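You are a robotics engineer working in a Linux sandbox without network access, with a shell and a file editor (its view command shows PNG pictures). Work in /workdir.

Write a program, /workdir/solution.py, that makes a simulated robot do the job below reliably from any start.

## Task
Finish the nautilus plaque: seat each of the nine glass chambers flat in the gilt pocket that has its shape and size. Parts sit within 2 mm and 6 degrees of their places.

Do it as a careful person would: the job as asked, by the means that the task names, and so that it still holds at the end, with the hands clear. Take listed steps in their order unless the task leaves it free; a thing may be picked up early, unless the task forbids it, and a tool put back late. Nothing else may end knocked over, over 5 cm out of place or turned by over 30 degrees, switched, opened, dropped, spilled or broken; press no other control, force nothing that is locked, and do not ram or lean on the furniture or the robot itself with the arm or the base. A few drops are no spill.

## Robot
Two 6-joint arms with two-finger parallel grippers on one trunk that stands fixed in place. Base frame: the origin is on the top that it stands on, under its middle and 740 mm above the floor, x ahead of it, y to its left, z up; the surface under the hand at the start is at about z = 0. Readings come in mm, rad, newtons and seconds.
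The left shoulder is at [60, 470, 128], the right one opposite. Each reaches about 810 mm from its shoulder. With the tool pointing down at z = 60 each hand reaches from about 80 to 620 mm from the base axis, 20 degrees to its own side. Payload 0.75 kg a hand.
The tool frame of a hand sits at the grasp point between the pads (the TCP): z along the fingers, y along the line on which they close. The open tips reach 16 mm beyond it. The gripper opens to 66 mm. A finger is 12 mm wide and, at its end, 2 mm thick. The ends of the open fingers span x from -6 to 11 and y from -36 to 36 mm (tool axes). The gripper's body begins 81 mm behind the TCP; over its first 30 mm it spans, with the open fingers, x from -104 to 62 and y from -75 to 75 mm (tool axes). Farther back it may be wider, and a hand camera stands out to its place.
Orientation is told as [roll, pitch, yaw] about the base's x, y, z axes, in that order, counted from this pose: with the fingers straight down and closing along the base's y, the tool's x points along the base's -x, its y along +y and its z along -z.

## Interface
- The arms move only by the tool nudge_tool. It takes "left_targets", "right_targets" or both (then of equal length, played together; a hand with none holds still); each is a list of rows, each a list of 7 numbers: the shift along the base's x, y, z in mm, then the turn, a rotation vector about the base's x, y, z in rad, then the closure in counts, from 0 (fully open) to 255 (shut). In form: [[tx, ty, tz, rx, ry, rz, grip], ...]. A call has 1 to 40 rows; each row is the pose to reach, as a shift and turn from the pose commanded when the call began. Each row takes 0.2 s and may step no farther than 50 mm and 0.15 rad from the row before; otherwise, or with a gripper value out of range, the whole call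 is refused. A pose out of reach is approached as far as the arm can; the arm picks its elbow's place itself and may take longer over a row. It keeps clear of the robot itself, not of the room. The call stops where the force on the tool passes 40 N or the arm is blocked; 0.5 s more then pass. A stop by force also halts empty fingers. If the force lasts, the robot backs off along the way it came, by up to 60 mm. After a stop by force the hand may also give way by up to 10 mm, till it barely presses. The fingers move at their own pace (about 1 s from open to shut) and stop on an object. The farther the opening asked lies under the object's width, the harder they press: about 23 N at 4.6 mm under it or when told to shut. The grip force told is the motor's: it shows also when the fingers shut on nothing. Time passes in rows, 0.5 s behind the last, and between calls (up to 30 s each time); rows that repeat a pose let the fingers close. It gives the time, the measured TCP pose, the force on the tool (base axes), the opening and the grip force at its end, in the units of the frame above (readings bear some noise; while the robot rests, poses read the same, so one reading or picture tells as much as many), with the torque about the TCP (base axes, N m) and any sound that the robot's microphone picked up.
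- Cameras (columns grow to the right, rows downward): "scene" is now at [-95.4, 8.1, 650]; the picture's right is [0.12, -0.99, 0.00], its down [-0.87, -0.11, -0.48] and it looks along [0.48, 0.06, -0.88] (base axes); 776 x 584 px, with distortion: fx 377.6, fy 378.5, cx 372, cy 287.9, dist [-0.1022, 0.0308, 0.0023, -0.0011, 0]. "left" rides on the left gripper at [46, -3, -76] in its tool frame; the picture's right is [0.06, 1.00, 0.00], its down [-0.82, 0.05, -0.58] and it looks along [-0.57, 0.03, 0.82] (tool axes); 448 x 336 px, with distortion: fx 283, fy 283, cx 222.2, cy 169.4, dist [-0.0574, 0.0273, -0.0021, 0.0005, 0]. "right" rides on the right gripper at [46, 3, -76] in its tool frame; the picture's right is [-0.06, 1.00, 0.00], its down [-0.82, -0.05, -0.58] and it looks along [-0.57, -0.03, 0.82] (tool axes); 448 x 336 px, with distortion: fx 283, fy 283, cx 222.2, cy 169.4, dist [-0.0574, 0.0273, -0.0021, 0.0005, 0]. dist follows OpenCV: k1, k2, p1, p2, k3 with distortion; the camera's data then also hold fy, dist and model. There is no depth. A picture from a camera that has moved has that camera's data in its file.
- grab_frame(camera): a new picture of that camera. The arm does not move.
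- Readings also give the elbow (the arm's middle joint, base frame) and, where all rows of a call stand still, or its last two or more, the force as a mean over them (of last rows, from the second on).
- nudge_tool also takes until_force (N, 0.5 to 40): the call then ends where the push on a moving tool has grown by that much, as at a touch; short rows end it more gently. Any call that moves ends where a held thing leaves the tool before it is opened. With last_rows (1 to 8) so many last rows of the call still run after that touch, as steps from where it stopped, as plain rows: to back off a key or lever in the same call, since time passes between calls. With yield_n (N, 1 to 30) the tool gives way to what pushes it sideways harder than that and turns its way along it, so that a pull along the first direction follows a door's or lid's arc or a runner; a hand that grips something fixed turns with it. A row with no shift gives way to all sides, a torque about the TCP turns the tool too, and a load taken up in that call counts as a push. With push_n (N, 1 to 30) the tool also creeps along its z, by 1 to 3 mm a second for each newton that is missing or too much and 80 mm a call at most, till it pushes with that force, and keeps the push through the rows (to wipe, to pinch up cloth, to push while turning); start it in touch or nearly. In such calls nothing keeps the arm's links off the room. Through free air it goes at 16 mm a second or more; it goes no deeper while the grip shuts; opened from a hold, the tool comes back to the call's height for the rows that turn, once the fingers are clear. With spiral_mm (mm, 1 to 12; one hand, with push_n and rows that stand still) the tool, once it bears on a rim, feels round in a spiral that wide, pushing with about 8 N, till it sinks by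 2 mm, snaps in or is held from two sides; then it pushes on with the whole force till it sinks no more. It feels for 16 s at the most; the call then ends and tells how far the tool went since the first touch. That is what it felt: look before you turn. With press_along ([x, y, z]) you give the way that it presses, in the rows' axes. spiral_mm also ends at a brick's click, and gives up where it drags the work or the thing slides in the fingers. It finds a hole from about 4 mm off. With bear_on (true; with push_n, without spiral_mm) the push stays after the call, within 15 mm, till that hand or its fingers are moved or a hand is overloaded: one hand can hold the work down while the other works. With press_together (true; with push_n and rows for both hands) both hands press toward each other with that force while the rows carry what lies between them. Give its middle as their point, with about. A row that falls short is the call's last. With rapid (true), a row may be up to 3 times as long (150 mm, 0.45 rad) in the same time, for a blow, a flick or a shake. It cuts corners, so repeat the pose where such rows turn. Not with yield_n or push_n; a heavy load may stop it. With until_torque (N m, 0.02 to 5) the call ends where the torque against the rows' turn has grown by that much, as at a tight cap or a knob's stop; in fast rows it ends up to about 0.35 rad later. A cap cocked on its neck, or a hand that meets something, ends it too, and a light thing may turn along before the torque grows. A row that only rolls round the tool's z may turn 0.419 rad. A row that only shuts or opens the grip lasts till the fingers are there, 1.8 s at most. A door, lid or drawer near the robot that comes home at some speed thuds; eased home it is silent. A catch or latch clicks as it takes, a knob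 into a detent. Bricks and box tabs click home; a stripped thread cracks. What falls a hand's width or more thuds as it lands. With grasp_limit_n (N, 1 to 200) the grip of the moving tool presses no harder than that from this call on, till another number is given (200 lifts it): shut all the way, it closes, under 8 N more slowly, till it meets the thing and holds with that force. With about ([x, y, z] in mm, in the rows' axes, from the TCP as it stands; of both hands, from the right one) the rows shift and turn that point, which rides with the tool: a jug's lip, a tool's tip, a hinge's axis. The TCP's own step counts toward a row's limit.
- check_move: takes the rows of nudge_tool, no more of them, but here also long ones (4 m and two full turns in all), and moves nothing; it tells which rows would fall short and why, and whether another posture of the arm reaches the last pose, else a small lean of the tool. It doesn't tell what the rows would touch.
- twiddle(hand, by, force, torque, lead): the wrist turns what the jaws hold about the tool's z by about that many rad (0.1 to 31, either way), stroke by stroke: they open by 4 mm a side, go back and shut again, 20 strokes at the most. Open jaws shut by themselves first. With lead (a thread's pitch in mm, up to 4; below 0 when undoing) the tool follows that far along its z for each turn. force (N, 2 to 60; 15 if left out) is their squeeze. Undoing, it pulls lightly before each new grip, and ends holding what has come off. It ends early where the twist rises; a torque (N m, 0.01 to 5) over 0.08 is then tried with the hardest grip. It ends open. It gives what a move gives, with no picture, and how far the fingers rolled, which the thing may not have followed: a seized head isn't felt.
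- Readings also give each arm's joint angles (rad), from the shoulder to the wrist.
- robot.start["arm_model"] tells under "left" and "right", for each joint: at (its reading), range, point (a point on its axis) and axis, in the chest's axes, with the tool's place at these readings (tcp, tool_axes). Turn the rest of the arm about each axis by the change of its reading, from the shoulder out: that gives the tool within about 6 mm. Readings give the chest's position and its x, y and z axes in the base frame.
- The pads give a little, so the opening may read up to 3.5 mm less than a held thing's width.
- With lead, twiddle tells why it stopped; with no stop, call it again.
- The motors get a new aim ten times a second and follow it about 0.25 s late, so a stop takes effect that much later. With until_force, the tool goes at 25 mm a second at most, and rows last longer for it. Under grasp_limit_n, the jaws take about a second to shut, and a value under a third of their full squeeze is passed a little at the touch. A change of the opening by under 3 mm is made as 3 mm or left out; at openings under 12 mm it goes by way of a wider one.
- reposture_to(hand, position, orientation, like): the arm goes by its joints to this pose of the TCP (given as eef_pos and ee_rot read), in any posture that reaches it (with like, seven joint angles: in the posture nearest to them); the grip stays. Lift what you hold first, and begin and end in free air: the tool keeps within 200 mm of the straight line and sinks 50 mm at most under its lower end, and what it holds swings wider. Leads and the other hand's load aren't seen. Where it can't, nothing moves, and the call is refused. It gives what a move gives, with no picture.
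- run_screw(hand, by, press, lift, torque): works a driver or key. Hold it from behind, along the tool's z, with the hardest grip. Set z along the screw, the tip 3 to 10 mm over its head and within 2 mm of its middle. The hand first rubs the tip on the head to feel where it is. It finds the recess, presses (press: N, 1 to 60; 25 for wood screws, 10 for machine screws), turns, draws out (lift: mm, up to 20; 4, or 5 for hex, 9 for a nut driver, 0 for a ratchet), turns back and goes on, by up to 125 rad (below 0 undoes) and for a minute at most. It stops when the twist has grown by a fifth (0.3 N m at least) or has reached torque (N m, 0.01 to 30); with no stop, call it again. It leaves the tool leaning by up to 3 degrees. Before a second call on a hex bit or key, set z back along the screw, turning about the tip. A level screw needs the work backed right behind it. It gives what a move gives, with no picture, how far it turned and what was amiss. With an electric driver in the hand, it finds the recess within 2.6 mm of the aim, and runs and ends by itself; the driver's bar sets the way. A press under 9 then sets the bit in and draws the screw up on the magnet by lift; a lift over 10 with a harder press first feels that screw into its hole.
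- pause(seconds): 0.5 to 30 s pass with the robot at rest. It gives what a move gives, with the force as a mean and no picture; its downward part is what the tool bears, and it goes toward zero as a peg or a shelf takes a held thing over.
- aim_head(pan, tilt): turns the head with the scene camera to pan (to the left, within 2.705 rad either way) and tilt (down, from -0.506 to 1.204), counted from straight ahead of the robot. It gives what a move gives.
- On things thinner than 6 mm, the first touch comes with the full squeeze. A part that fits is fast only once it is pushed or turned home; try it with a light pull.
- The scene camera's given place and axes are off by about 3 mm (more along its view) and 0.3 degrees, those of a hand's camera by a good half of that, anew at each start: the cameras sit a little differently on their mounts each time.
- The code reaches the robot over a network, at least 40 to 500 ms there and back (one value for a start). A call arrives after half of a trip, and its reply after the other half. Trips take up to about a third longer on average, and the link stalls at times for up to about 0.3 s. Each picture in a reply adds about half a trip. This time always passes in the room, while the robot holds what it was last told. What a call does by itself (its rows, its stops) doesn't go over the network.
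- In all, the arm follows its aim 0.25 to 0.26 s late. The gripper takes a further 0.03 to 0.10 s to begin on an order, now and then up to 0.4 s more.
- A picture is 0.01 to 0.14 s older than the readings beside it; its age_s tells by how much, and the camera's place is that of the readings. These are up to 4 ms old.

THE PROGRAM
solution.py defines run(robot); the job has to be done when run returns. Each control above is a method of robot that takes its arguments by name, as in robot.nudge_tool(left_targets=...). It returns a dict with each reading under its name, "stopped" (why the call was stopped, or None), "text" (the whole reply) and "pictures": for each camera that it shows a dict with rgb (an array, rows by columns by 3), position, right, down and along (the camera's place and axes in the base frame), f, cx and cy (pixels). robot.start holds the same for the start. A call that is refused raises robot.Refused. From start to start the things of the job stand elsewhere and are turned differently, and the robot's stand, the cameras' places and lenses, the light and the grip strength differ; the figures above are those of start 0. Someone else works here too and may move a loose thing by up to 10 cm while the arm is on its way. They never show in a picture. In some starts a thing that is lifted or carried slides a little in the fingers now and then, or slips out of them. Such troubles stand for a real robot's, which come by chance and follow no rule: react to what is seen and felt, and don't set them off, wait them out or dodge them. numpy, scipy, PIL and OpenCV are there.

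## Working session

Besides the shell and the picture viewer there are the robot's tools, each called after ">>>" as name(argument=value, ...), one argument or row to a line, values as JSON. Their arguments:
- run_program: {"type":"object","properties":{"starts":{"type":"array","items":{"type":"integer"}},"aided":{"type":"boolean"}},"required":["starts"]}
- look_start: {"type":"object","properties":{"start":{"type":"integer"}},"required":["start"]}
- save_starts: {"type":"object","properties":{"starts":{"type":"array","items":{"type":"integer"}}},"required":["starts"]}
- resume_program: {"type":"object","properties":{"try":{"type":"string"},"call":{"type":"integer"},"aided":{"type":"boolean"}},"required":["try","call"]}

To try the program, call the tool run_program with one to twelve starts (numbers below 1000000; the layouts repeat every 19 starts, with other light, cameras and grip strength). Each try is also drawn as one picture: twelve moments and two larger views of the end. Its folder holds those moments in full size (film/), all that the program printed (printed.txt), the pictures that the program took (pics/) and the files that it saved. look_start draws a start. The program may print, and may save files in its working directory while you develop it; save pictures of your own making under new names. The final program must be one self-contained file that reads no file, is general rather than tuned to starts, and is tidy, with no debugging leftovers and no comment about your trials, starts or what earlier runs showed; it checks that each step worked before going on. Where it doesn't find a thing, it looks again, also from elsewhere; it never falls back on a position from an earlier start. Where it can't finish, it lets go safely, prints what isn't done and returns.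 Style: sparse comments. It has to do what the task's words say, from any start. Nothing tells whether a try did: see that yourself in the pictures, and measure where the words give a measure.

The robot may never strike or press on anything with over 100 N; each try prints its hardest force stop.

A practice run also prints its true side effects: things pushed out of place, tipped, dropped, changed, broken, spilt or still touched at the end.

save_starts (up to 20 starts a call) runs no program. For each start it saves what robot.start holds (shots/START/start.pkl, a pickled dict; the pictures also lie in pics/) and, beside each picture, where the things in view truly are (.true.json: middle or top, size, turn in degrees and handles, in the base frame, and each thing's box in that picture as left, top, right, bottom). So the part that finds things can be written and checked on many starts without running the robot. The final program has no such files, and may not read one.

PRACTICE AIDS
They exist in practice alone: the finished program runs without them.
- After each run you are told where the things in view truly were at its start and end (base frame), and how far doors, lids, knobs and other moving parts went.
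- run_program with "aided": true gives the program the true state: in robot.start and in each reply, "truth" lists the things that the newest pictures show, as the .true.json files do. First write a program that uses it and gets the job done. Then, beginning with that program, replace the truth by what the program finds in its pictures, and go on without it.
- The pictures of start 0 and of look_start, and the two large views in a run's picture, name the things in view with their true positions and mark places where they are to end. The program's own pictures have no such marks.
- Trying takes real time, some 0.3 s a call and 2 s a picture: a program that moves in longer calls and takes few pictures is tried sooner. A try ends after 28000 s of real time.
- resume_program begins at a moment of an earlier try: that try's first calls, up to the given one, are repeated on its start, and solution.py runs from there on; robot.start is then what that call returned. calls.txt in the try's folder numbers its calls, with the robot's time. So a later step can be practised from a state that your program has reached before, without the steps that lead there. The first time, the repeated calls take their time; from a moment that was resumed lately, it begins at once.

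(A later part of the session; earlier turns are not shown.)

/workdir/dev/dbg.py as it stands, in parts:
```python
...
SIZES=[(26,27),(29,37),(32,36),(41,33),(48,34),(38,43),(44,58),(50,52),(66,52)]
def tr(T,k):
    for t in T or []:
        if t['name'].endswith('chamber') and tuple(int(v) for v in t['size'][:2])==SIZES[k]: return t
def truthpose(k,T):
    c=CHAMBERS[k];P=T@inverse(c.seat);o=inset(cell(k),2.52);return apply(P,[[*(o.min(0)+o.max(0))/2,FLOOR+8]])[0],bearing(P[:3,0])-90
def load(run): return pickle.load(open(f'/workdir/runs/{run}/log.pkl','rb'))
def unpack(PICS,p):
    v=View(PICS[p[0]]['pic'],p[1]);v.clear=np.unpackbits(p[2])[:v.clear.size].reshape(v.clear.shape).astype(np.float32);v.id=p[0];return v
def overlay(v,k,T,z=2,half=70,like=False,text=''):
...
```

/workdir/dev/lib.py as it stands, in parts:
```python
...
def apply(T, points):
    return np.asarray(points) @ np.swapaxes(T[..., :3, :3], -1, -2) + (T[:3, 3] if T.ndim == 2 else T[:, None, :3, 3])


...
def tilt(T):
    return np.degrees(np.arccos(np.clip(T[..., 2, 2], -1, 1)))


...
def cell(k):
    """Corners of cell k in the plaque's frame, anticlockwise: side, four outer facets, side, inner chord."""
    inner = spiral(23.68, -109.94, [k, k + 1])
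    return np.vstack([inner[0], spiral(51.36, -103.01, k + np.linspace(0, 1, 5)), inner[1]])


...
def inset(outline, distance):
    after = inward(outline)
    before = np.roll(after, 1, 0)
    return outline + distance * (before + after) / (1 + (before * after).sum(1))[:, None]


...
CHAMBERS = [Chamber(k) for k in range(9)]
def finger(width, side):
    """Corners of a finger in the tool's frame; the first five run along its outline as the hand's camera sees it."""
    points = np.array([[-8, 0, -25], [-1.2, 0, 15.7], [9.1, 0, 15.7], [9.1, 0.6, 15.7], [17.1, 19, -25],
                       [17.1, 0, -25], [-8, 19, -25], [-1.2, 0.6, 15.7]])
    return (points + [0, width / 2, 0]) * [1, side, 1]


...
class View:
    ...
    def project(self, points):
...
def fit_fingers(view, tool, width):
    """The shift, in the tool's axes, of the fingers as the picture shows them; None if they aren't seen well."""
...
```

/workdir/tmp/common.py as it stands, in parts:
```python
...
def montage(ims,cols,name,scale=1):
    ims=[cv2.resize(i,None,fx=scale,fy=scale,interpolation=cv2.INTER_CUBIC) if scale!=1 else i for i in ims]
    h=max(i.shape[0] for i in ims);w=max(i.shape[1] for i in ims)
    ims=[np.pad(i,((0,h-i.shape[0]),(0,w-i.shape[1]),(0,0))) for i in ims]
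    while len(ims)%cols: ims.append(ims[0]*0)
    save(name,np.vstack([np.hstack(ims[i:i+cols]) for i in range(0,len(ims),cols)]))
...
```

```bash
cd /workdir; grep -v "^\[[0-9 s]*\]    line True" runs/013_start19/trace.txt | cut -c1-190 | sed -n 14,130p
```

```text
[30 73s]    plaque pic 7 385 0.93 [-1.54  0.21 -0.04 -0.06 -0.17  0.04]
[30 73s]  cal right 0.6 [ 0.43  0.24 -0.01 -1.04 -0.37 -1.56] [-3.85 -0.57 -0.05]
[33 78s]    plaque pic 8 376 0.95 [-0.47  0.83 -0.25  0.16  0.09  0.04]
[33 78s]  cal right 0.8 [ 0.23  0.35 -0.19 -1.02 -0.28 -1.77] [-5.44 -0.26  0.02]
[41 99s]  identify pics [9, 10] [0, 1, 2] [0.6] (0, array([172.78, 155.97,  14.51]), 8.4, 'low', 4.9)
[43 99s]  grip left 0 [ 1. -0.  0.] 23.1 12
[46 104s]   recheck pic 11 [0.72] [ 0.15  0.24 -0.05 -0.04  0.01 -0.01]
[51 111s]    settled  [ 0.55 -0.52  0.44 -0.04  0.17  0.26]
[54 116s]    settled  [ 0.26  0.57 -1.17  0.16  0.02  0.07]
[55 116s]   recheck pic 12 [0.58] [-0.06  0.49 -0.19 -0.04 -0.04 -0.31]
[56 117s]   shut 23.7
[58 119s]   in_hand pic 13 [0.55, 0.84] [-2.79 -0.32  2.53  0.82  4.06 -1.61] at [-2.31 -0.32  1.84] vs seat [-83.37 198.49  12.34   2.91  -5.1  -61.58] 23.7
[58 119s] PICK 
[63 126s]   in_hand pic 14 [0.63, 0.78] [ 1.02  0.   -1.95  0.95  2.19  0.56] at [-1.28 -0.32 -0.12] vs seat [-3.13  1.14 24.44  0.73  2.7  -1.03] 23.7
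[63 126s]    plaque pic 14 121 0.97 [-0.13  0.36 -0.09 -0.04  0.15 -0.02]
[71 134s]    settled  [-0.34  0.05 -1.28  0.03 -0.09 -0.26]
[73 135s]   in_hand pic 15 [0.78, 0.8] [-0.02 -0.03  0.05  0.13  0.18 -0.07] at [-1.31 -0.35 -0.07] vs seat [ 0.09  0.12  9.94 -0.26  0.43  0.19] 23.7
[73 135s]    plaque pic 15 89 0.97 [-0.06  0.05 -0.07  0.08 -0.06 -0.01]
[75 138s]   in_hand pic 16 [0.79, 0.79] [-0.36 -0.11  0.3   0.06 -0.1   0.09] at [-1.66 -0.46  0.23] vs seat [ 1.58 -0.11 -1.51 -0.74  0.18  0.27] 23.7
[75 138s]    plaque pic 16 69 0.96 [-0.2  -0.13 -0.13  0.    0.03 -0.06]
[77 142s] INSERT True
[82 151s]    plaque pic 17 257 0.95 [ 0.5  -0.27 -0.07 -0.1  -0.01  0.02]
[85 157s]    plaque pic 18 276 0.98 [-0.22  0.8   0.27  0.04  0.11 -0.12]
[85 157s]  seated? 0 [17, 18] [0.55, 0.43] [ -0.28  -0.21  -1.56 -10.98   5.15  -1.76]
[85 157s] INSPECT set()
[93 175s]  identify pics [19, 20] [0, 1, 2] [0.65, 0.61] (0, array([257.89, -42.38,  26.  ]), 0.0, 'low', 18.0)
[95 175s]  grip right 0 [-1.  0.  0.] 23.1 12
[97 180s]   recheck pic 21 [0.5] [-0.37 -0.65  0.18  0.02  0.04 -0.88]
[101 186s]    settled  [-0.08  0.14  1.39 -0.29  0.21 -0.11]
[104 190s]    settled  [-0.57 -0.2  -3.41 -0.49  0.    0.04]
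[105 190s]   recheck pic 22 [0.51] [ 0.16  0.15  0.39 -0.01  0.09  1.24]
[105 190s] pick TROUBLE the fingers did not get round it
[113 208s]  identify pics [23, 24] [0, 1, 2] [0.66, 0.63] (0, array([258.02, -42.49,  26.24]), 0.0, 'low', 18.2)
[115 208s]  grip right 0 [-1.  0.  0.] 23.1 12
[117 213s]   recheck pic 25 [0.55] [-0.33 -0.3   0.19  0.02  0.04 -0.98]
[121 218s]    settled  [ 0.14  0.12 -1.24 -0.22 -0.03 -0.14]
[124 223s]    settled  [-0.13 -1.03 -3.47 -0.47  0.17  0.12]
[125 223s]   recheck pic 26 [0.57] [ 0.01  0.16  0.29 -0.    0.06  1.29]
[125 223s] pick TROUBLE the fingers did not get round it
[133 240s]  identify pics [27, 28] [0, 1, 2] [0.61] (0, array([259.02, -42.21,  26.17]), 7.2, 'low', 16.9)
[135 240s]  grip right 0 [-1.  0.  0.] 23.1 12
[137 246s]   recheck pic 29 [0.47] [-0.81 -0.51  0.06 -0.02  0.03 -2.12]
[142 252s]    settled  [ 0.52 -0.25 -0.24 -0.07 -0.1  -0.15]
[143 255s]    settled  [ 0.19  0.04 -0.13 -0.1   0.25  0.1 ]
[144 255s]   recheck pic 30 [0.44] [-0.4   0.32  0.08  0.03 -0.    1.48]
[145 256s]   shut 28.8
[145 256s] pick TROUBLE the grip has the wrong width
[154 275s]  identify pics [31, 32] [0, 1, 2] [0.63, 0.62] (0, array([258.17, -42.4 ,  26.2 ]), 0.0, 'low', 18.2)
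[156 275s]  grip right 0 [-1.  0.  0.] 23.1 12
[158 280s]   recheck pic 33 [0.53] [-0.55 -0.58  0.19  0.03  0.04 -0.5 ]
[162 285s]    settled  [-0.29 -0.29 -1.1  -0.2  -0.13 -0.35]
[165 290s]    settled  [-0.56 -0.26 -1.94 -0.08  0.22  0.01]
[166 290s]   recheck pic 34 [0.54] [-0.   -0.03  0.36 -0.02  0.07  1.26]
[167 291s]   shut 29.1
[167 291s] pick TROUBLE the grip has the wrong width
[176 310s]  identify pics [35, 36] [0, 1, 2] [0.62] None
[179 315s]  identify pics [35, 36, 37] [0, 1, 2] [0.64, 0.64] (0, array([257.85, -42.69,  26.69]), 0.0, 'low', 18.7)
[181 315s]  grip right 0 [-1.  0.  0.] 23.1 12
[183 318s]   recheck pic 38 [0.56] [-0.09 -0.23  0.18  0.03  0.04 -0.93]
[185 321s]    settled  [-0.32 -0.13  0.73 -0.25 -0.22  0.26]
[186 324s]    settled  [-0.5  -0.18 -1.19 -0.27 -0.1   0.21]
[187 324s]   recheck pic 39 [0.57] [-0.06  0.03  0.24 -0.02  0.05  1.22]
[188 325s]   shut 29.1
[188 325s] pick TROUBLE the grip has the wrong width
[197 344s]  identify pics [40, 41] [0, 1, 2] [0.63, 0.63] (0, array([257.84, -42.43,  26.73]), 0.0, 'low', 18.7)
[199 344s]  grip right 0 [-1.  0.  0.] 23.1 12
[201 349s]   recheck pic 42 [0.56] [-0.04 -0.36  0.18  0.01  0.04 -0.91]
[206 355s]    settled  [ 0.14 -0.4  -0.74 -0.18  0.28 -0.05]
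[209 360s]    settled  [ 0.67  0.28  0.86 -0.16  0.02  0.  ]
[210 360s]   recheck pic 43 [0.53] [ 0.36 -0.15  0.29  0.04  0.04  0.16]
[211 362s]   shut 23.1
[213 363s]   in_hand pic 44 [0.58, 0.76] [ -3.55   0.48   2.86   0.44 -15.52  -1.41] at [-4.36  0.48  3.41] vs seat [-2.21  0.31 23.47  2.49 15.49 -0.3 ] 23.1
[213 363s] PICK 
[218 368s]   in_hand pic 45 [0.74, 0.83] [-0.74 -0.14  1.06  0.68 -1.62  0.84] at [-5.1   0.35  4.47] vs seat [ 0.14  2.77 35.89  1.91  1.4  -0.19] 23.1
[218 368s]    plaque pic 45 220 0.89 [-0.21 -0.3   0.31 -0.16  0.18  0.36]
[223 372s]    settled  [ 0.41 -0.48 -1.2  -0.18 -0.19 -0.17]
[225 374s]   in_hand pic 46 [0.76, 0.8] [ 0.31  0.01 -0.35  0.5   0.54 -0.63] at [-4.79  0.36  4.12] vs seat [-0.86  0.71 10.02 -0.1  -0.05  0.95] 23.1
[225 374s]    plaque pic 46 175 0.84 [-0.11 -0.16 -0.28  0.    0.12  0.16]
[228 378s]    settled True [ 0.53  0.98 -0.75  0.59 -0.61  0.03]
[229 378s]   in_hand pic 47 [0.81, 0.82] [ 0.05 -0.06 -0.18  0.19  0.21  0.24] at [-4.74  0.3   3.94] vs seat [ 0.9   1.33  9.02  0.65 -0.57 -0.14] 23.1
[229 378s]    plaque pic 47 177 0.88 [ 0.12 -0.   -0.08 -0.01 -0.1  -0.07]
[232 382s]    settled True [-0.9  -1.82 -1.14 -0.02 -0.39 -0.11]
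[233 382s]   in_hand pic 48 [0.83, 0.84] [ 0.09  0.13 -0.13  0.17  0.15 -0.22] at [-4.64  0.43  3.82] vs seat [-0.64 -1.88  8.55 -0.12 -0.34  0.15] 23.1
[233 382s]    plaque pic 48 163 0.84 [-0.09  0.07 -0.02  0.04  0.04 -0.03]
[236 385s]    settled True [ 1.41  1.3  -0.73  1.2  -1.2  -0.43]
[238 388s]   in_hand pic 49 [0.8, 0.82] [-0.01 -0.07  0.21 -0.27 -0.34  0.39] at [-4.65  0.35  4.02] vs seat [ 2.25  4.58  2.36  1.54 -0.69 -0.79] 23.1
[238 388s]    plaque pic 49 177 0.93 [-0.03 -0.19  0.41  0.03 -0.    0.  ]
[240 391s] INSERT True
[245 402s]    plaque pic 50 260 0.95 [ 0.43 -0.08  0.03  0.    0.03 -0.08]
[248 408s]    plaque pic 51 323 0.95 [-0.38  0.04  0.1   0.07  0.04 -0.16]
[248 408s]  seated? 0 [50, 51] [0.66, 0.35] [  3.71   3.59   2.42  19.65 -19.94  -5.64]
[248 408s] INSPECT set()
[255 420s]  identify pics [52, 53] [0, 1, 2] [0.63] (0, array([261.29, -39.45,  31.45]), 30.6, 'low', 18.5)
[257 420s]  grip right 0 [-0.98  0.02 -0.18] 23.1 12
[259 425s]   recheck pic 54 [0.51] [ 0.42 -0.26  0.1  -0.04  0.09 -0.38]
[261 428s]    settled  [-0.17 -0.36 -1.42 -0.51  0.29  0.4 ]
[264 432s]    settled  [ 0.32 -1.74 -3.84 -0.36  0.22 -0.2 ]
[265 432s]   recheck pic 55 [0.45] [-1.04 -0.18 -0.32 -0.12  0.07 -3.42]
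[266 434s]   shut 24.3
[268 435s]   in_hand pic 56 [0.28, 0.55] [ 2.23  0.63 -4.21  3.98  0.47 -8.19] at [ 1.44  0.63 -5.55] vs seat [  5.35   1.38  35.58  10.05 -22.03   1.34] 24.3
[268 435s] PICK 
[268 435s]  does not fit seat
[272 446s] survey [246.  -4.] 0 {0: [[254.0, -234.0], [246.0, 200.0], [178.0, 300.0]], 1: [[254.0, -234.0], [246.0, 200.0], [182.0, 302.0]], 2: [[246.0, 200.0], [254.0, -234.0], [182.0, 302.
[272 446s] set_down TROUBLE there is no room to put it down
[277 466s] =========== done with 0 False
[283 477s]  identify pics [58, 59] [0, 1, 2] [0.69, 0.6] (1, array([ 255.06, -237.72,   14.82]), 4.5, 'low', 5.7)
[285 477s]  grip right 1 [-1.  0.  0.] 25.4 12
[288 486s]   recheck pic 60 [0.69] [-0.49  0.25  0.12  0.02  0.16  1.71]
[295 496s]    settled  [-1.42 -0.06 -2.02 -0.41  0.18  0.48]
[298 500s]    settled  [ 0.53  0.58  0.79  0.28 -0.14 -0.05]
[299 500s]   recheck pic 61 [0.68] [-0.42 -0.23  0.46 -0.07  0.09 -0.7 ]
[300 502s]   shut 25.5
[302 503s]   in_hand pic 62 [0.67, 0.8] [  2.27  -0.71  -8.04   0.5  -20.35  -1.29] at [ 2.62 -0.71 -7.5 ] vs seat [ -30.15 -197.61   23.52  -27.76   -3.17  116.64] 25.5
[302 503s] PICK 
[302 503s]  does not fit seat
[306 513s] survey [246.  -4.] 0 {0: [[342.0, -458.0], [246.0, 200.0], [178.0, 300.0]], 1: [[342.0, -458.0], [246.0, 200.0], [182.0, 302.0]], 2: [[246.0, 200.0], [182.0, 302.0], [342.0, -458.
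[306 513s] set_down TROUBLE there is no room to put it down
```

```bash
cd /workdir/dev; cat > ov.py <<'E'
from dbg import *
run=sys.argv[1];ids=[int(a) for a in sys.argv[2].split(',')];z=int(sys.argv[3]) if len(sys.argv)>3 else 3;half=int(sys.argv[4]) if len(sys.argv)>4 else 60
cols=int(sys.argv[5]) if len(sys.argv)>5 else 4
PICS,LOG=load(run);ims=[]
for i in ids:
    L=[l for l in LOG if 'k' in l and any(p[0]==i for p in l['views'])]
    if not L:
        im=cv2.resize(np.asarray(PICS[i]['pic']['rgb']),(2*z*half,int(1.5*z*half)));ims.append(np.pad(im,((0,2*z*half-im.shape[0]),(0,0),(0,0))));continue
    l=max(L,key=lambda l:l['score']);p=[p for p in l['views'] if p[0]==i][0]
    ims.append(overlay(unpack(PICS,p),l['k'],l['pose'],z,half,text=f"{l['kind']} k{l['k']} {l['score']:.2f}"))
    t=tr(PICS[i]['truth'],l['k']);c,yaw=truthpose(l['k'],l['pose'])
    print(i,l['kind'],l['k'],'est',c,round(yaw,1),round(float(tilt(l['pose'])),1),'truth',t and (t['centre'],t['yaw'],t.get('tilt')))
montage(ims,cols,'m1.png')
E
python ov.py 013_start19 9,10,11,12,13,14,15,16,17,18,19,20 3 55
```

```text
9 identify 0 est [175.58 150.19  15.25] -154.0 8.4 truth ([178.0, 152.0, 16.0], -155.0, 0)
10 identify 0 est [175.58 150.19  15.25] -154.0 8.4 truth ([178.0, 152.0, 16.0], -155.0, 0)
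11 recheck 0 est [175.74 150.43  15.21] -154.1 8.4 truth ([178.0, 152.0, 16.0], -155.0, 0)
12 recheck 0 est [175.65 150.9   15.02] -154.4 8.5 truth ([178.0, 152.0, 16.0], -155.0, 0)
13 in_hand 0 est [177.47 149.49  41.15] -151.8 5.6 truth ([179.0, 153.0, 45.0], -155.0, 0)
14 in_hand 0 est [261.13 -42.29  52.64] -91.0 2.8 truth ([263.0, -41.0, 55.0], -93.0, 5)
15 in_hand 0 est [264.3  -42.85  38.23] -90.2 1.3 truth ([266.0, -42.0, 41.0], -92.0, 4)
16 in_hand 0 est [266.1  -43.03  26.37] -90.1 1.4 truth ([267.0, -42.0, 30.0], -92.0, 5)
17 fit_seated 0 est [263.71 -43.03  26.39] -92.4 12.1 truth ([267.0, -42.0, 28.0], -90.0, 0)
18 fit_seated 0 est [263.71 -43.03  26.39] -92.4 12.1 truth ([267.0, -42.0, 28.0], -90.0, 0)
19 identify 0 est [265.   -42.6   26.53] -92.2 6.3 truth ([267.0, -42.0, 28.0], -90.0, 0)
20 identify 0 est [265.   -42.6   26.53] -92.2 6.3 truth ([267.0, -42.0, 28.0], -90.0, 0)
```

View /workdir/dev/m1.png

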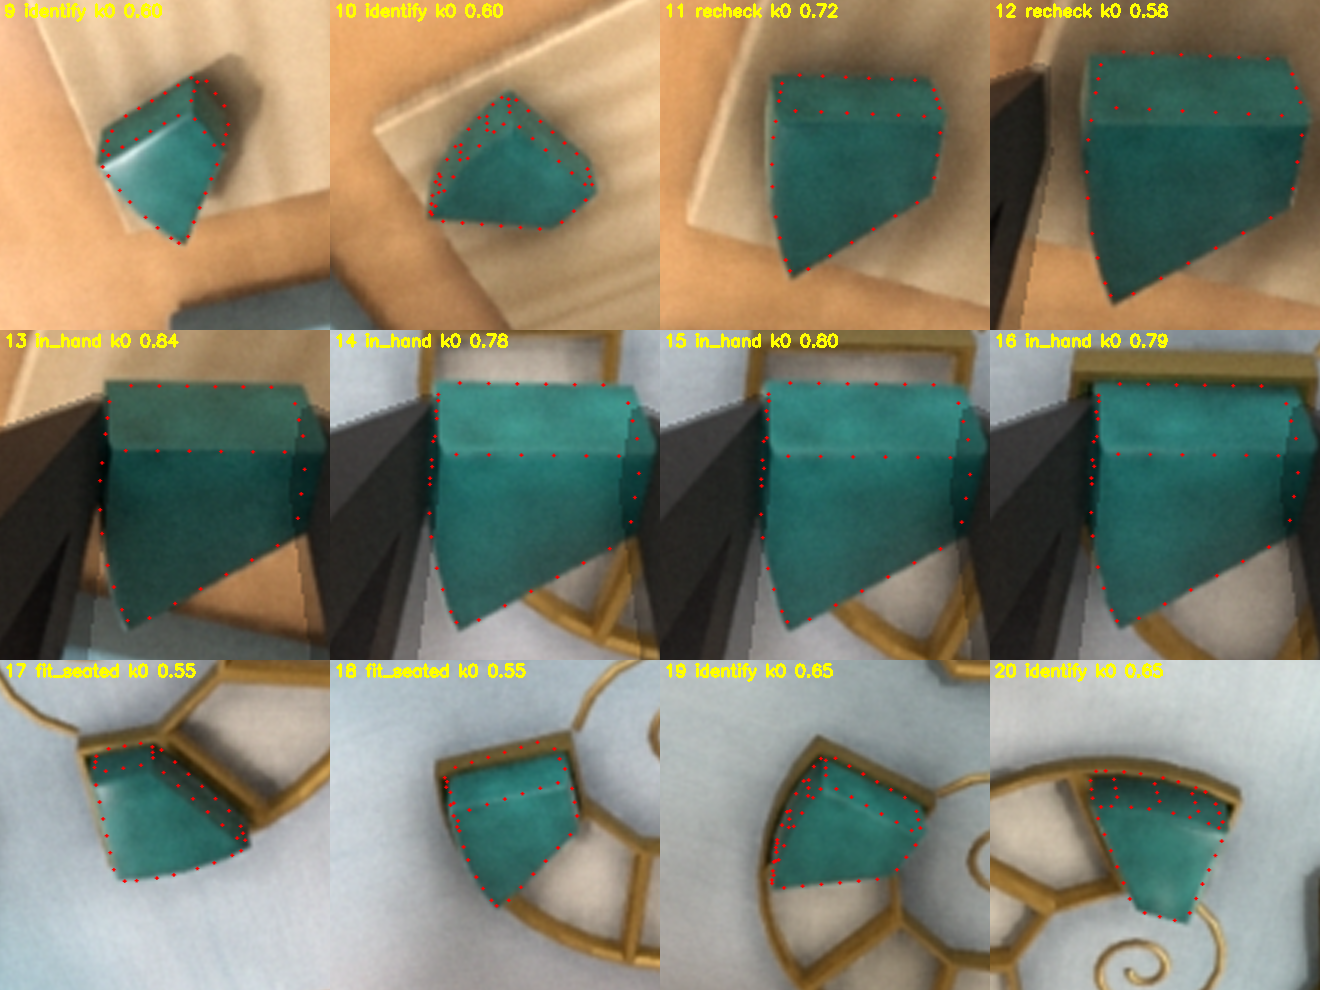

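```bash
cd /workdir/dev; cat > b.py <<'E'
from dbg import *
PICS,LOG=load('013_start19')
ims=[]
for i in (12,14,15,16):
    im=np.asarray(PICS[i]['pic']['rgb']);print(i,PICS[i]['width'])
    c=im[110:230,170:290];c=(255*(c/255.)**0.7).astype(np.uint8);ims.append(cv2.resize(c,None,fx=5.5,fy=5.5,interpolation=cv2.INTER_CUBIC))
montage(ims,2,'m1.png')
for k in range(9):
    print(k,CHAMBERS[k].width, [np.ptp(inset(cell(k),d),axis=0)[::-1].round(1) for d in (2.52,2.95)],SIZES[k])
print(CHAMBERS[0].outline)
E
python b.py; grep -h "shut\| grip " ../runs/013_start19/trace.txt | awk '{ if ($3=="grip") {k=$5; w=$(NF-1)} else print k,w,$NF}' | sort -n | tr '\n' ';'
```

```text
12 35.1
14 23.7
15 23.7
16 23.7
0 23.14036872775039 [array([25.5, 27.4]), array([24.6, 26.3])] (26, 27)
1 25.446707870199297 [array([28.5, 37.2]), array([27.5, 35.9])] (29, 37)
2 27.93617034055863 [array([31.6, 35.6]), array([30.5, 34.5])] (32, 36)
3 30.623296131064503 [array([41.4, 33.2]), array([40.2, 32.3])] (41, 33)
4 33.52377970933655 [array([47.6, 34.5]), array([46.4, 33.5])] (48, 34)
5 36.65456168372338 [array([38.2, 43.2]), array([37.3, 42.1])] (38, 43)
6 40.03392774687654 [array([44.3, 58.5]), array([43.2, 57.2])] (44, 58)
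7 43.68161547544405 [array([50.4, 52.2]), array([49.3, 51.3])] (50, 52)
8 47.61892960965982 [array([66.2, 52.1]), array([64.9, 51.2])] (66, 52)
[[  5.64 -11.57]
 [  5.33  10.87]
 [ -0.24  11.57]
 [ -8.34  11.28]
 [-16.45   9.65]
 [-20.83   8.01]
 [ -5.64 -11.57]]
0 23.1 23.1;0 23.1 23.7;0 23.1 24.3;0 23.1 28.8;0 23.1 29.1;0 23.1 29.1;0 23.1 width;0 23.1 width;0 23.1 width;1 25.4 25.2;1 25.4 25.5;2 27.9 27.9;3 30.6 30.6;3 30.6 30.6;3 30.6 30.6;3 30.6 30.6;3 30.6 30.6;3 30.6 30.6;3 30.6 30.6;3 30.6 30.6;4 33.5 33.3;4 33.5 33.3;4 33.5 33.3;4 33.5 33.3;4 33.5 33.3;4 33.5 33.3;4 33.5 33.3;4 33.5 33.3;5 36.7 36.6;6 40.0 39.9;6 40.0 39.9;7 43.7 43.8;8 47.6 47.7;8 47.6 47.7;8 47.6 47.7;8 47.6 47.7;8 47.6 47.7;8 47.6 47.7;8 47.6 47.7;8 47.6 47.7;
```

View /workdir/dev/m1.png

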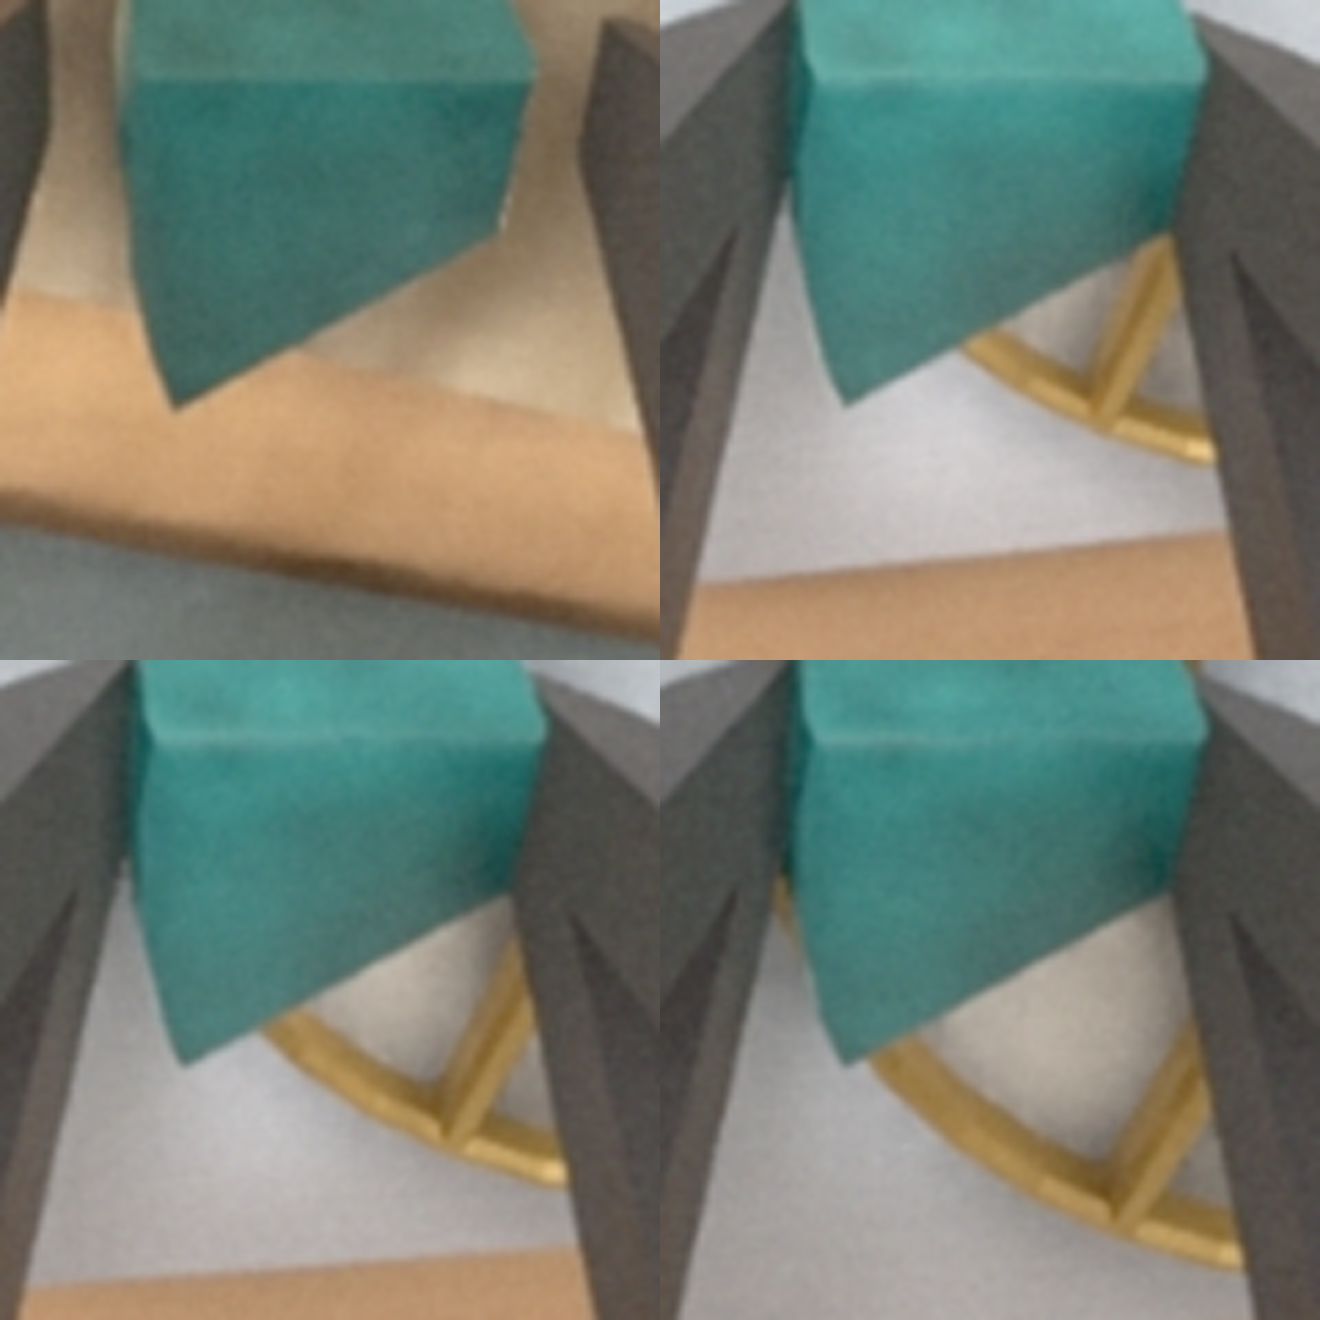

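```bash
cd /workdir/dev; cat > b.py <<'E'
from dbg import *
PICS,LOG=load('013_start19')
cams={p[0]:p for l in LOG for p in l['views']}
for i in sorted(cams)[:70]:
    P=PICS[i]
    if 'tool' not in P: continue
    v=unpack(PICS,cams[i]);print(i,P['side'],P['width'],fit_fingers(v,P['tool'],P['width']))
ims=[]
for i in (1,12,14,44):
    P=PICS[i];v=unpack(PICS,cams[i]);im=(255*(v.rgb/255.)**0.6).astype(np.uint8);z=4;im=cv2.resize(im,None,fx=z,fy=z,interpolation=cv2.INTER_CUBIC)
    for s in (1,-1):
        uv=(v.project(apply(P['tool'],finger(P['width'],s)[:5]))+.5)*z-.5
        cv2.polylines(im,[np.round(uv*8).astype(np.int32)],False,(255,0,0),1,cv2.LINE_AA,3)
    ims.append(im[100*z:260*z,150*z:310*z] if i>1 else im[100*z:260*z,60*z:220*z])
montage(ims,2,'m1.png')
E
python b.py | awk '{printf "%s | ", $0} NR%3==0{print ""}'
```

```text
1 left 66.0 [ 0.   -0.   -0.01] | 2 left 66.0 [-0.01  0.02 -0.09] | 3 left 66.0 [0.08 0.02 0.05] | 
4 left 66.0 [ 0.11 -0.01 -0.08] | 5 right 66.0 [ 0. -0.  0.] | 6 right 66.0 [ 0.02 -0.03 -0.08] | 
7 right 66.0 [-0.22  0.09 -0.19] | 8 right 66.0 [-0.06  0.11 -0.12] | 9 left 66.0 [ 0.13 -0.07 -0.36] | 
10 left 66.0 [ 0.11 -0.05 -0.23] | 11 left 66.0 [ 0.12 -0.05 -0.21] | 12 left 35.1 [ 0.24  0.03 -0.19] | 
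13 left 23.7 None | 14 left 23.7 None | 15 left 23.7 None | 
16 left 23.7 None | 17 left 65.7 [ 0.59 -0.53 -0.25] | 18 left 65.7 [ 0.36 -0.08  0.23] | 
19 right 66.0 [-0.02 -0.   -0.18] | 20 right 66.0 [-0.01  0.01 -0.21] | 21 right 66.0 [-0.02  0.   -0.22] | 
22 right 35.1 [ 0.07  0.08 -0.25] | 23 right 66.0 [-0.03 -0.   -0.21] | 24 right 66.0 [-0.02  0.02 -0.2 ] | 
25 right 66.0 [-0.02  0.   -0.21] | 26 right 35.1 [ 0.06  0.09 -0.28] | 27 right 66.0 [-0.04 -0.01 -0.2 ] | 
28 right 66.0 [-0.02  0.02 -0.19] | 29 right 66.0 [-0.03  0.01 -0.18] | 30 right 35.1 [ 0.05  0.03 -0.14] | 
31 right 66.0 [-0.08  0.   -0.07] | 32 right 66.0 [-0.09  0.02 -0.03] | 33 right 66.0 [-0.09 -0.   -0.03] | 
34 right 34.8 [ 0.25  0.05 -0.71] | 35 right 66.0 [-0.05  0.   -0.23] | 36 right 66.0 [-0.03  0.02 -0.18] | 
37 right 66.0 [-0.02  0.02 -0.12] | 38 right 66.0 [-0.03  0.02 -0.18] | 39 right 35.1 [ 0.05  0.09 -0.22] | 
40 right 66.0 [-0.03 -0.01 -0.18] | 41 right 66.0 [-0.03  0.02 -0.18] | 42 right 66.0 [-0.02  0.01 -0.2 ] | 
43 right 35.1 [ 0.05  0.08 -0.27] | 44 right 23.1 None | 45 right 23.1 [ 2.17 -0.   -6.11] | 
46 right 23.1 None | 47 right 23.1 None | 48 right 23.1 None | 
49 right 23.1 None | 50 right 66.0 [ 0.43  0.25 -0.15] | 51 right 66.0 [-0.17  0.02 -0.19] | 
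52 right 66.0 [-0.04 -0.01 -0.16] | 53 right 66.0 [-0.01 -0.   -0.2 ] | 54 right 66.0 [-0.   -0.01 -0.23] | 
55 right 35.4 [ 0.19  0.05 -0.58] | 56 right 24.3 None | 58 right 66.0 [-0.04  0.02 -0.21] | 
59 right 66.0 [-0.04 -0.01 -0.2 ] | 60 right 66.0 [-0.03 -0.02 -0.19] | 61 right 38.1 [ 0.09  0.07 -0.36] | 
62 right 25.5 [ 2.5   0.05 -7.18] | 66 right 66.0 [-0.03 -0.   -0.21] | 67 right 66.0 [-0.03  0.02 -0.2 ] | 
68 right 66.0 [-0.03  0.01 -0.19] | 69 right 38.1 [ 0.13  0.05 -0.49] | 70 right 25.2 [  3.66   0.   -10.33] | 
72 right 66.0 [-0.02  0.   -0.21] | 73 right 66.0 [-0.04  0.   -0.18] | 75 right 66.0 [-0.03 -0.01 -0.2 ] | 
76 right 66.0 [-0.04  0.01 -0.2 ] | 
```

View /workdir/dev/m1.png

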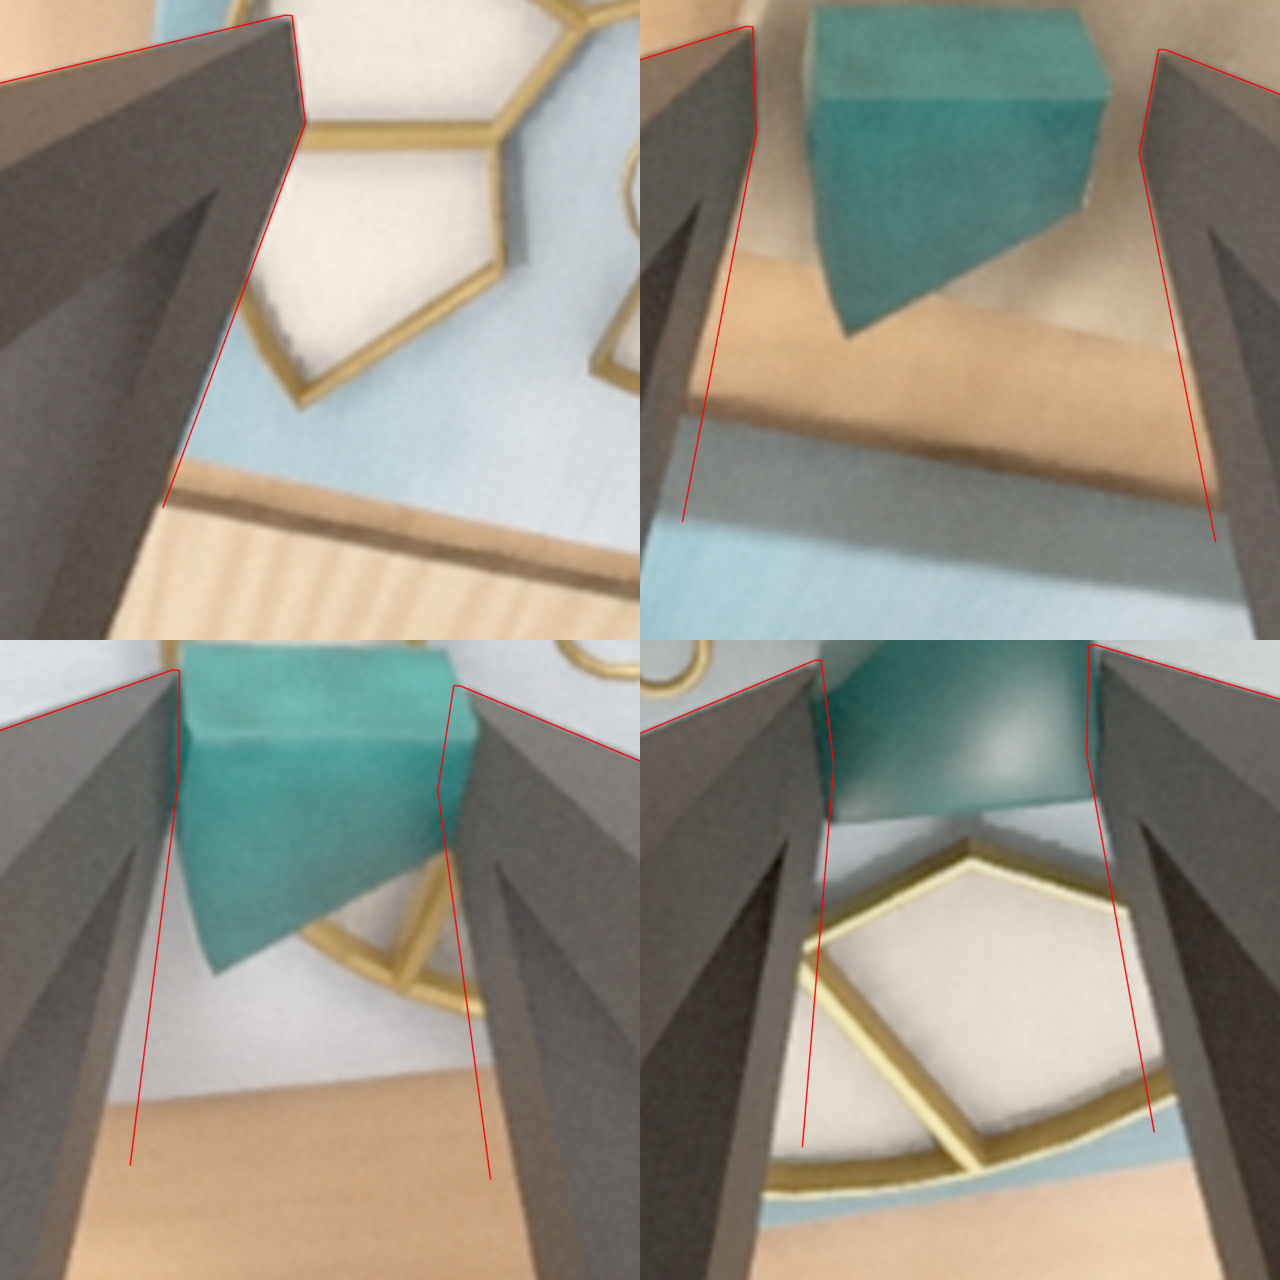

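```bash
cd /workdir; grep -v "^\[[0-9 s]*\]    line True\|plaque pic\|settled\|survey" runs/013_start19/trace.txt | cut -c1-170 | sed -n 88,175p
```

```text
[324 555s]  identify pics [66, 67] [0, 1, 2] [0.65, 0.63] (1, array([ 348.19, -468.3 ,   21.14]), 0.0, 'low', 13.1)
[326 555s]  grip right 1 [-1.  0.  0.] 25.4 12
[328 559s]   recheck pic 68 [0.6] [-0.64 -0.24  0.17 -0.01 -0.04 -0.14]
[336 569s]   recheck pic 69 [0.63] [ 0.06  0.12  0.35 -0.08 -0.02  0.18]
[337 571s]   shut 25.2
[339 572s]   in_hand pic 70 [0.57, 0.83] [ -0.53  -0.13  -2.93   0.38 -20.3   -0.14] at [-1.07 -0.13 -4.06] vs seat [  65.86 -429.56   24.85  -26.58   -6.48  149.29] 25.2
[339 572s] PICK 
[339 572s]  does not fit seat
[350 588s]   stopped nudge_tool stopped in row 3 (right hand): the force on the tool changed by as much as was asked; the commanded pose now lies on the row's line, as fa
[350 588s]    line False [-0.42 -1.27 10.66 -0.35  0.19  0.  ] [-10.9, -9.7, -1.8]
[352 591s] SET_DOWN 
[360 605s]  identify pics [72, 73] [0, 1, 2] [0.62, 0.56] (0, array([ 419.5 , -153.19,    8.63]), 6.8, 'low', -0.8)
[370 624s]  identify pics [75, 76] [0, 1, 2] [0.56] None
[373 629s]  identify pics [75, 76, 77] [0, 1, 2] [0.53] None
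[373 629s]  identify pics [76, 77] [0, 1, 2] [0.49] None
[377 643s]  identify pics [75, 76, 77, 78] [0, 1, 2] [0.49] None
[377 643s]  identify pics [77, 78] [0, 1, 2] [0.47] None
[377 643s]  examine failed 1 [ 342. -458.   18.]
[385 664s]  identify pics [79, 80] [0, 1, 2] [0.75, 0.7] (2, array([239.45, 199.94,  15.94]), 3.4, 'low', 6.5)
[391 677s]  identify pics [81, 82] [0, 1, 2] [0.47] None
[394 682s]  identify pics [81, 82, 83] [0, 1, 2] [0.39] None
[394 682s]  identify pics [82, 83] [0, 1, 2] [0.38] None
[398 696s]  identify pics [81, 82, 83, 84] [0, 1, 2] [0.4] None
[398 696s]  identify pics [83, 84] [0, 1, 2] [0.43] None
[398 696s]  examine failed 1 [182. 302.  18.]
[404 714s]  examine failed 1 [ 198. -234.   18.]
[414 734s]  identify pics [87, 88] [0, 1, 2] [0.57] None
[417 739s]  identify pics [87, 88, 89] [0, 1, 2] [0.5] None
[417 739s]  identify pics [88, 89] [0, 1, 2] [0.48] None
[421 753s]  identify pics [87, 88, 89, 90] [0, 1, 2] [0.48] None
[421 753s]  identify pics [89, 90] [0, 1, 2] [0.48] None
[421 753s]  examine failed 1 [ 342. -458.   18.]
[429 774s]  identify pics [91, 92] [0, 1, 2] [0.51] None
[432 780s]  identify pics [91, 92, 93] [0, 1, 2] [0.42] None
[432 780s]  identify pics [92, 93] [0, 1, 2] [0.4] None
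[436 794s]  identify pics [91, 92, 93, 94] [0, 1, 2] [0.42] None
[436 794s]  identify pics [93, 94] [0, 1, 2] [0.48] None
[436 794s]  examine failed 1 [182. 302.  18.]
[442 812s]  examine failed 1 [ 234. -204.   18.]
[468 846s]  identify pics [102, 103] [0, 1, 2] [0.36] None
[471 852s]  identify pics [102, 103, 104] [0, 1, 2] [0.36] None
[471 852s]  identify pics [103, 104] [0, 1, 2] [0.42] None
[475 865s]  identify pics [102, 103, 104, 105] [0, 1, 2] [0.32] None
[475 865s]  identify pics [104, 105] [0, 1, 2] [0.24] None
[475 865s]  examine failed 1 [164.87  24.17  18.  ]
[484 881s]  identify pics [107, 108] [0, 1, 2] [0.38] None
[487 886s]  identify pics [107, 108, 109] [0, 1, 2] [0.35] None
[487 886s]  identify pics [108, 109] [0, 1, 2] [0.41] None
[491 900s]  identify pics [107, 108, 109, 110] [0, 1, 2] [0.34] None
[491 900s]  identify pics [109, 110] [0, 1, 2] [0.29] None
[491 900s]  examine failed 1 [165.9   23.11  18.  ]
[499 919s]  examine failed 1 [ 243.69 -210.28   18.  ]
[508 934s]  identify pics [114, 115] [0, 1, 2] [0.62] (0, array([ 419.73, -152.49,    8.43]), 8.0, 'low', -1.7)
[523 949s] =========== done with 1 False
[530 965s]  identify pics [121, 122] [0, 1, 2] [0.74, 0.7] (2, array([239.78, 200.03,  15.03]), 0.0, 'low', 7.0)
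[532 965s]  grip left 2 [-1.  0.  0.] 27.9 12
[536 976s]   recheck pic 123 [0.75] [ 0.13  0.04 -0.03 -0.13  0.12 -1.03]
[547 989s]   recheck pic 124 [0.75] [ 0.05 -0.27 -0.05 -0.13  0.15  0.61]
[548 991s]   shut 27.9
[550 993s]   in_hand pic 125 [0.76, 0.8] [-0.11  0.73  0.47 -0.52 -0.51 -0.5 ] at [-0.41  0.73 -0.72] vs seat [-61.44 218.87  14.99  -0.85   0.31 -59.27] 27.9
[550 993s] PICK 
[555 1000s]   in_hand pic 126 [0.75, 0.78] [-1.54 -0.21  0.01  0.03  0.4   0.14] at [-1.95  0.53 -0.71] vs seat [-0.25 -1.37 23.25  1.79  0.01 -0.41] 27.9
[565 1009s]   in_hand pic 127 [0.79, 0.81] [-0.09 -0.24  0.03  0.43  0.52 -0.02] at [-2.04  0.29 -0.68] vs seat [ 0.56 -1.25 12.88  0.17 -0.33 -0.22] 27.9
[568 1012s]   in_hand pic 128 [0.78, 0.82] [ 0.06 -0.07 -0.02  0.28  0.23 -0.04] at [-1.98  0.22 -0.7 ] vs seat [-0.39  0.44 10.49  1.03  0.11  0.01] 27.9
[570 1014s]   in_hand pic 129 [0.75, 0.81] [ 0.92  0.3  -1.32 -0.75  1.42 -0.32] at [-1.06  0.52 -2.01] vs seat [ 0.86 -0.34  3.52  1.43 -1.46  0.29] 27.9
[573 1018s]   in_hand pic 130 [0.8, 0.83] [-0.55  0.05  0.68 -0.78 -0.7   0.11] at [-1.62  0.57 -1.33] vs seat [ 1.05 -3.33 34.25 -1.65 -0.87 -0.21] 27.9
[583 1027s]   in_hand pic 131 [0.82, 0.84] [ 0.27  0.17 -0.3   0.3  -0.05 -0.37] at [-1.34  0.74 -1.63] vs seat [ 0.8  -0.23 12.06 -0.25 -0.21  0.52] 27.9
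[587 1031s]   in_hand pic 132 [0.82, 0.83] [ 0.08 -0.04 -0.1   0.1   0.06  0.01] at [-1.26  0.7  -1.73] vs seat [-0.23 -0.28  8.55 -0.09 -0.01 -0.31] 27.9
[589 1034s]   in_hand pic 133 [0.71, 0.82] [-1.31  0.13  1.58  1.44 -4.57  0.98] at [-2.57  0.83 -0.15] vs seat [ 0.11 -0.36 -1.79 -3.64  3.1  -1.15] 27.9
[591 1037s] INSERT True
[599 1048s]  seated? 2 [134, 135] [0.63, 0.44] [ 0.17  0.06 -1.41 -3.26  1.3  -1.72]
[599 1048s] INSPECT {2}
[599 1048s] =========== done with 2 True
[606 1065s]  identify pics [136, 137] [3, 4] [0.79, 0.75] (3, array([ 253.17, -195.6 ,   15.35]), 0.0, 'low', 7.3)
[608 1065s]  grip right 3 [-1.  0.  0.] 30.6 12
[611 1070s]   recheck pic 138 [0.66] [-0.32 -0.02  0.11  0.16 -0.02 -0.31]
[619 1081s]   recheck pic 139 [0.65] [-0.03 -0.62  0.24  0.16 -0.1  -0.71]
[620 1082s]   shut 30.6
[622 1084s]   in_hand pic 140 [0.61, 0.89] [ -0.76  -0.16  -0.77   1.7  -11.64   1.01] at [ 0.41 -0.16 -1.43] vs seat [ -53.14 -208.99   17.12   -4.76  -14.5   129.91] 30
[622 1084s] PICK 
[627 1093s]   in_hand pic 141 [0.67, 0.88] [ 1.92 -0.68 -4.87 -0.74 -5.81 -0.98] at [ 2.33 -0.84 -6.3 ] vs seat [-1.41  0.51 27.63 -7.73 -1.49  0.96] 30.6
[627 1093s]  does not fit seat
[631 1105s] set_down TROUBLE there is no room to put it down
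[631 1105s] insert TROUBLE there is no room to put it down
[633 1118s]   stopped nudge_tool stopped in row 7 (right hand): the force on the tool changed by as much as was asked; the commanded pose now lies on the row's line, as f
[633 1118s]    line False [ 2.11 -0.37 17.6   0.16  0.04  0.04] [-1.5, -0.4, -0.2]
[644 1137s]  identify pics [143, 144] [3, 4] [0.16] None
[647 1142s]  identify pics [143, 144, 145] [3, 4] [0.14] None
```

```bash
cd /workdir/dev; python ov.py 013_start19 44,47,49,50,55,56,58,59,60,61,62,70 3 55
```

```text
44 in_hand 0 est [261.57 -42.25  50.24] -90.2 15.7 truth ([268.0, -41.0, 56.0], -90.0, 1)
47 in_hand 0 est [264.93 -41.48  37.81] -89.7 1.1 truth ([270.0, -40.0, 45.0], -90.0, 17)
49 in_hand 0 est [266.34 -38.15  31.6 ] -91.0 2.2 truth ([271.0, -37.0, 38.0], -90.0, 17)
50 fit_seated 0 est [267.17 -40.52  32.97] -99.3 28.0 truth ([270.0, -40.0, 34.0], -93.0, 25)
55 recheck 0 est [266.57 -41.3   33.45] -103.3 30.3 truth ([270.0, -40.0, 34.0], -93.0, 25)
56 in_hand 0 est [268.76 -41.82  66.5 ] -90.7 24.2 truth ([270.0, -39.0, 63.0], -88.0, 22)
58 identify 1 est [ 251.9  -232.17   14.74] 26.1 4.5 truth ([255.0, -231.0, 16.0], 27.0, 0)
59 identify 1 est [ 251.9  -232.17   14.74] 26.1 4.5 truth ([255.0, -231.0, 16.0], 27.0, 0)
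60 recheck 1 est [ 251.25 -232.01   14.87] 27.8 4.4 truth ([255.0, -231.0, 16.0], 27.0, 0)
61 recheck 1 est [ 250.9  -232.2    15.34] 27.1 4.3 truth ([255.0, -231.0, 16.0], 27.0, 0)
62 in_hand 1 est [ 249.   -231.31   49.92] 26.2 23.3 truth ([255.0, -230.0, 45.0], 28.0, 0)
70 in_hand 1 est [ 342.58 -465.78   51.35] 59.8 20.1 truth ([346.0, -464.0, 53.0], 61.0, 0)
```

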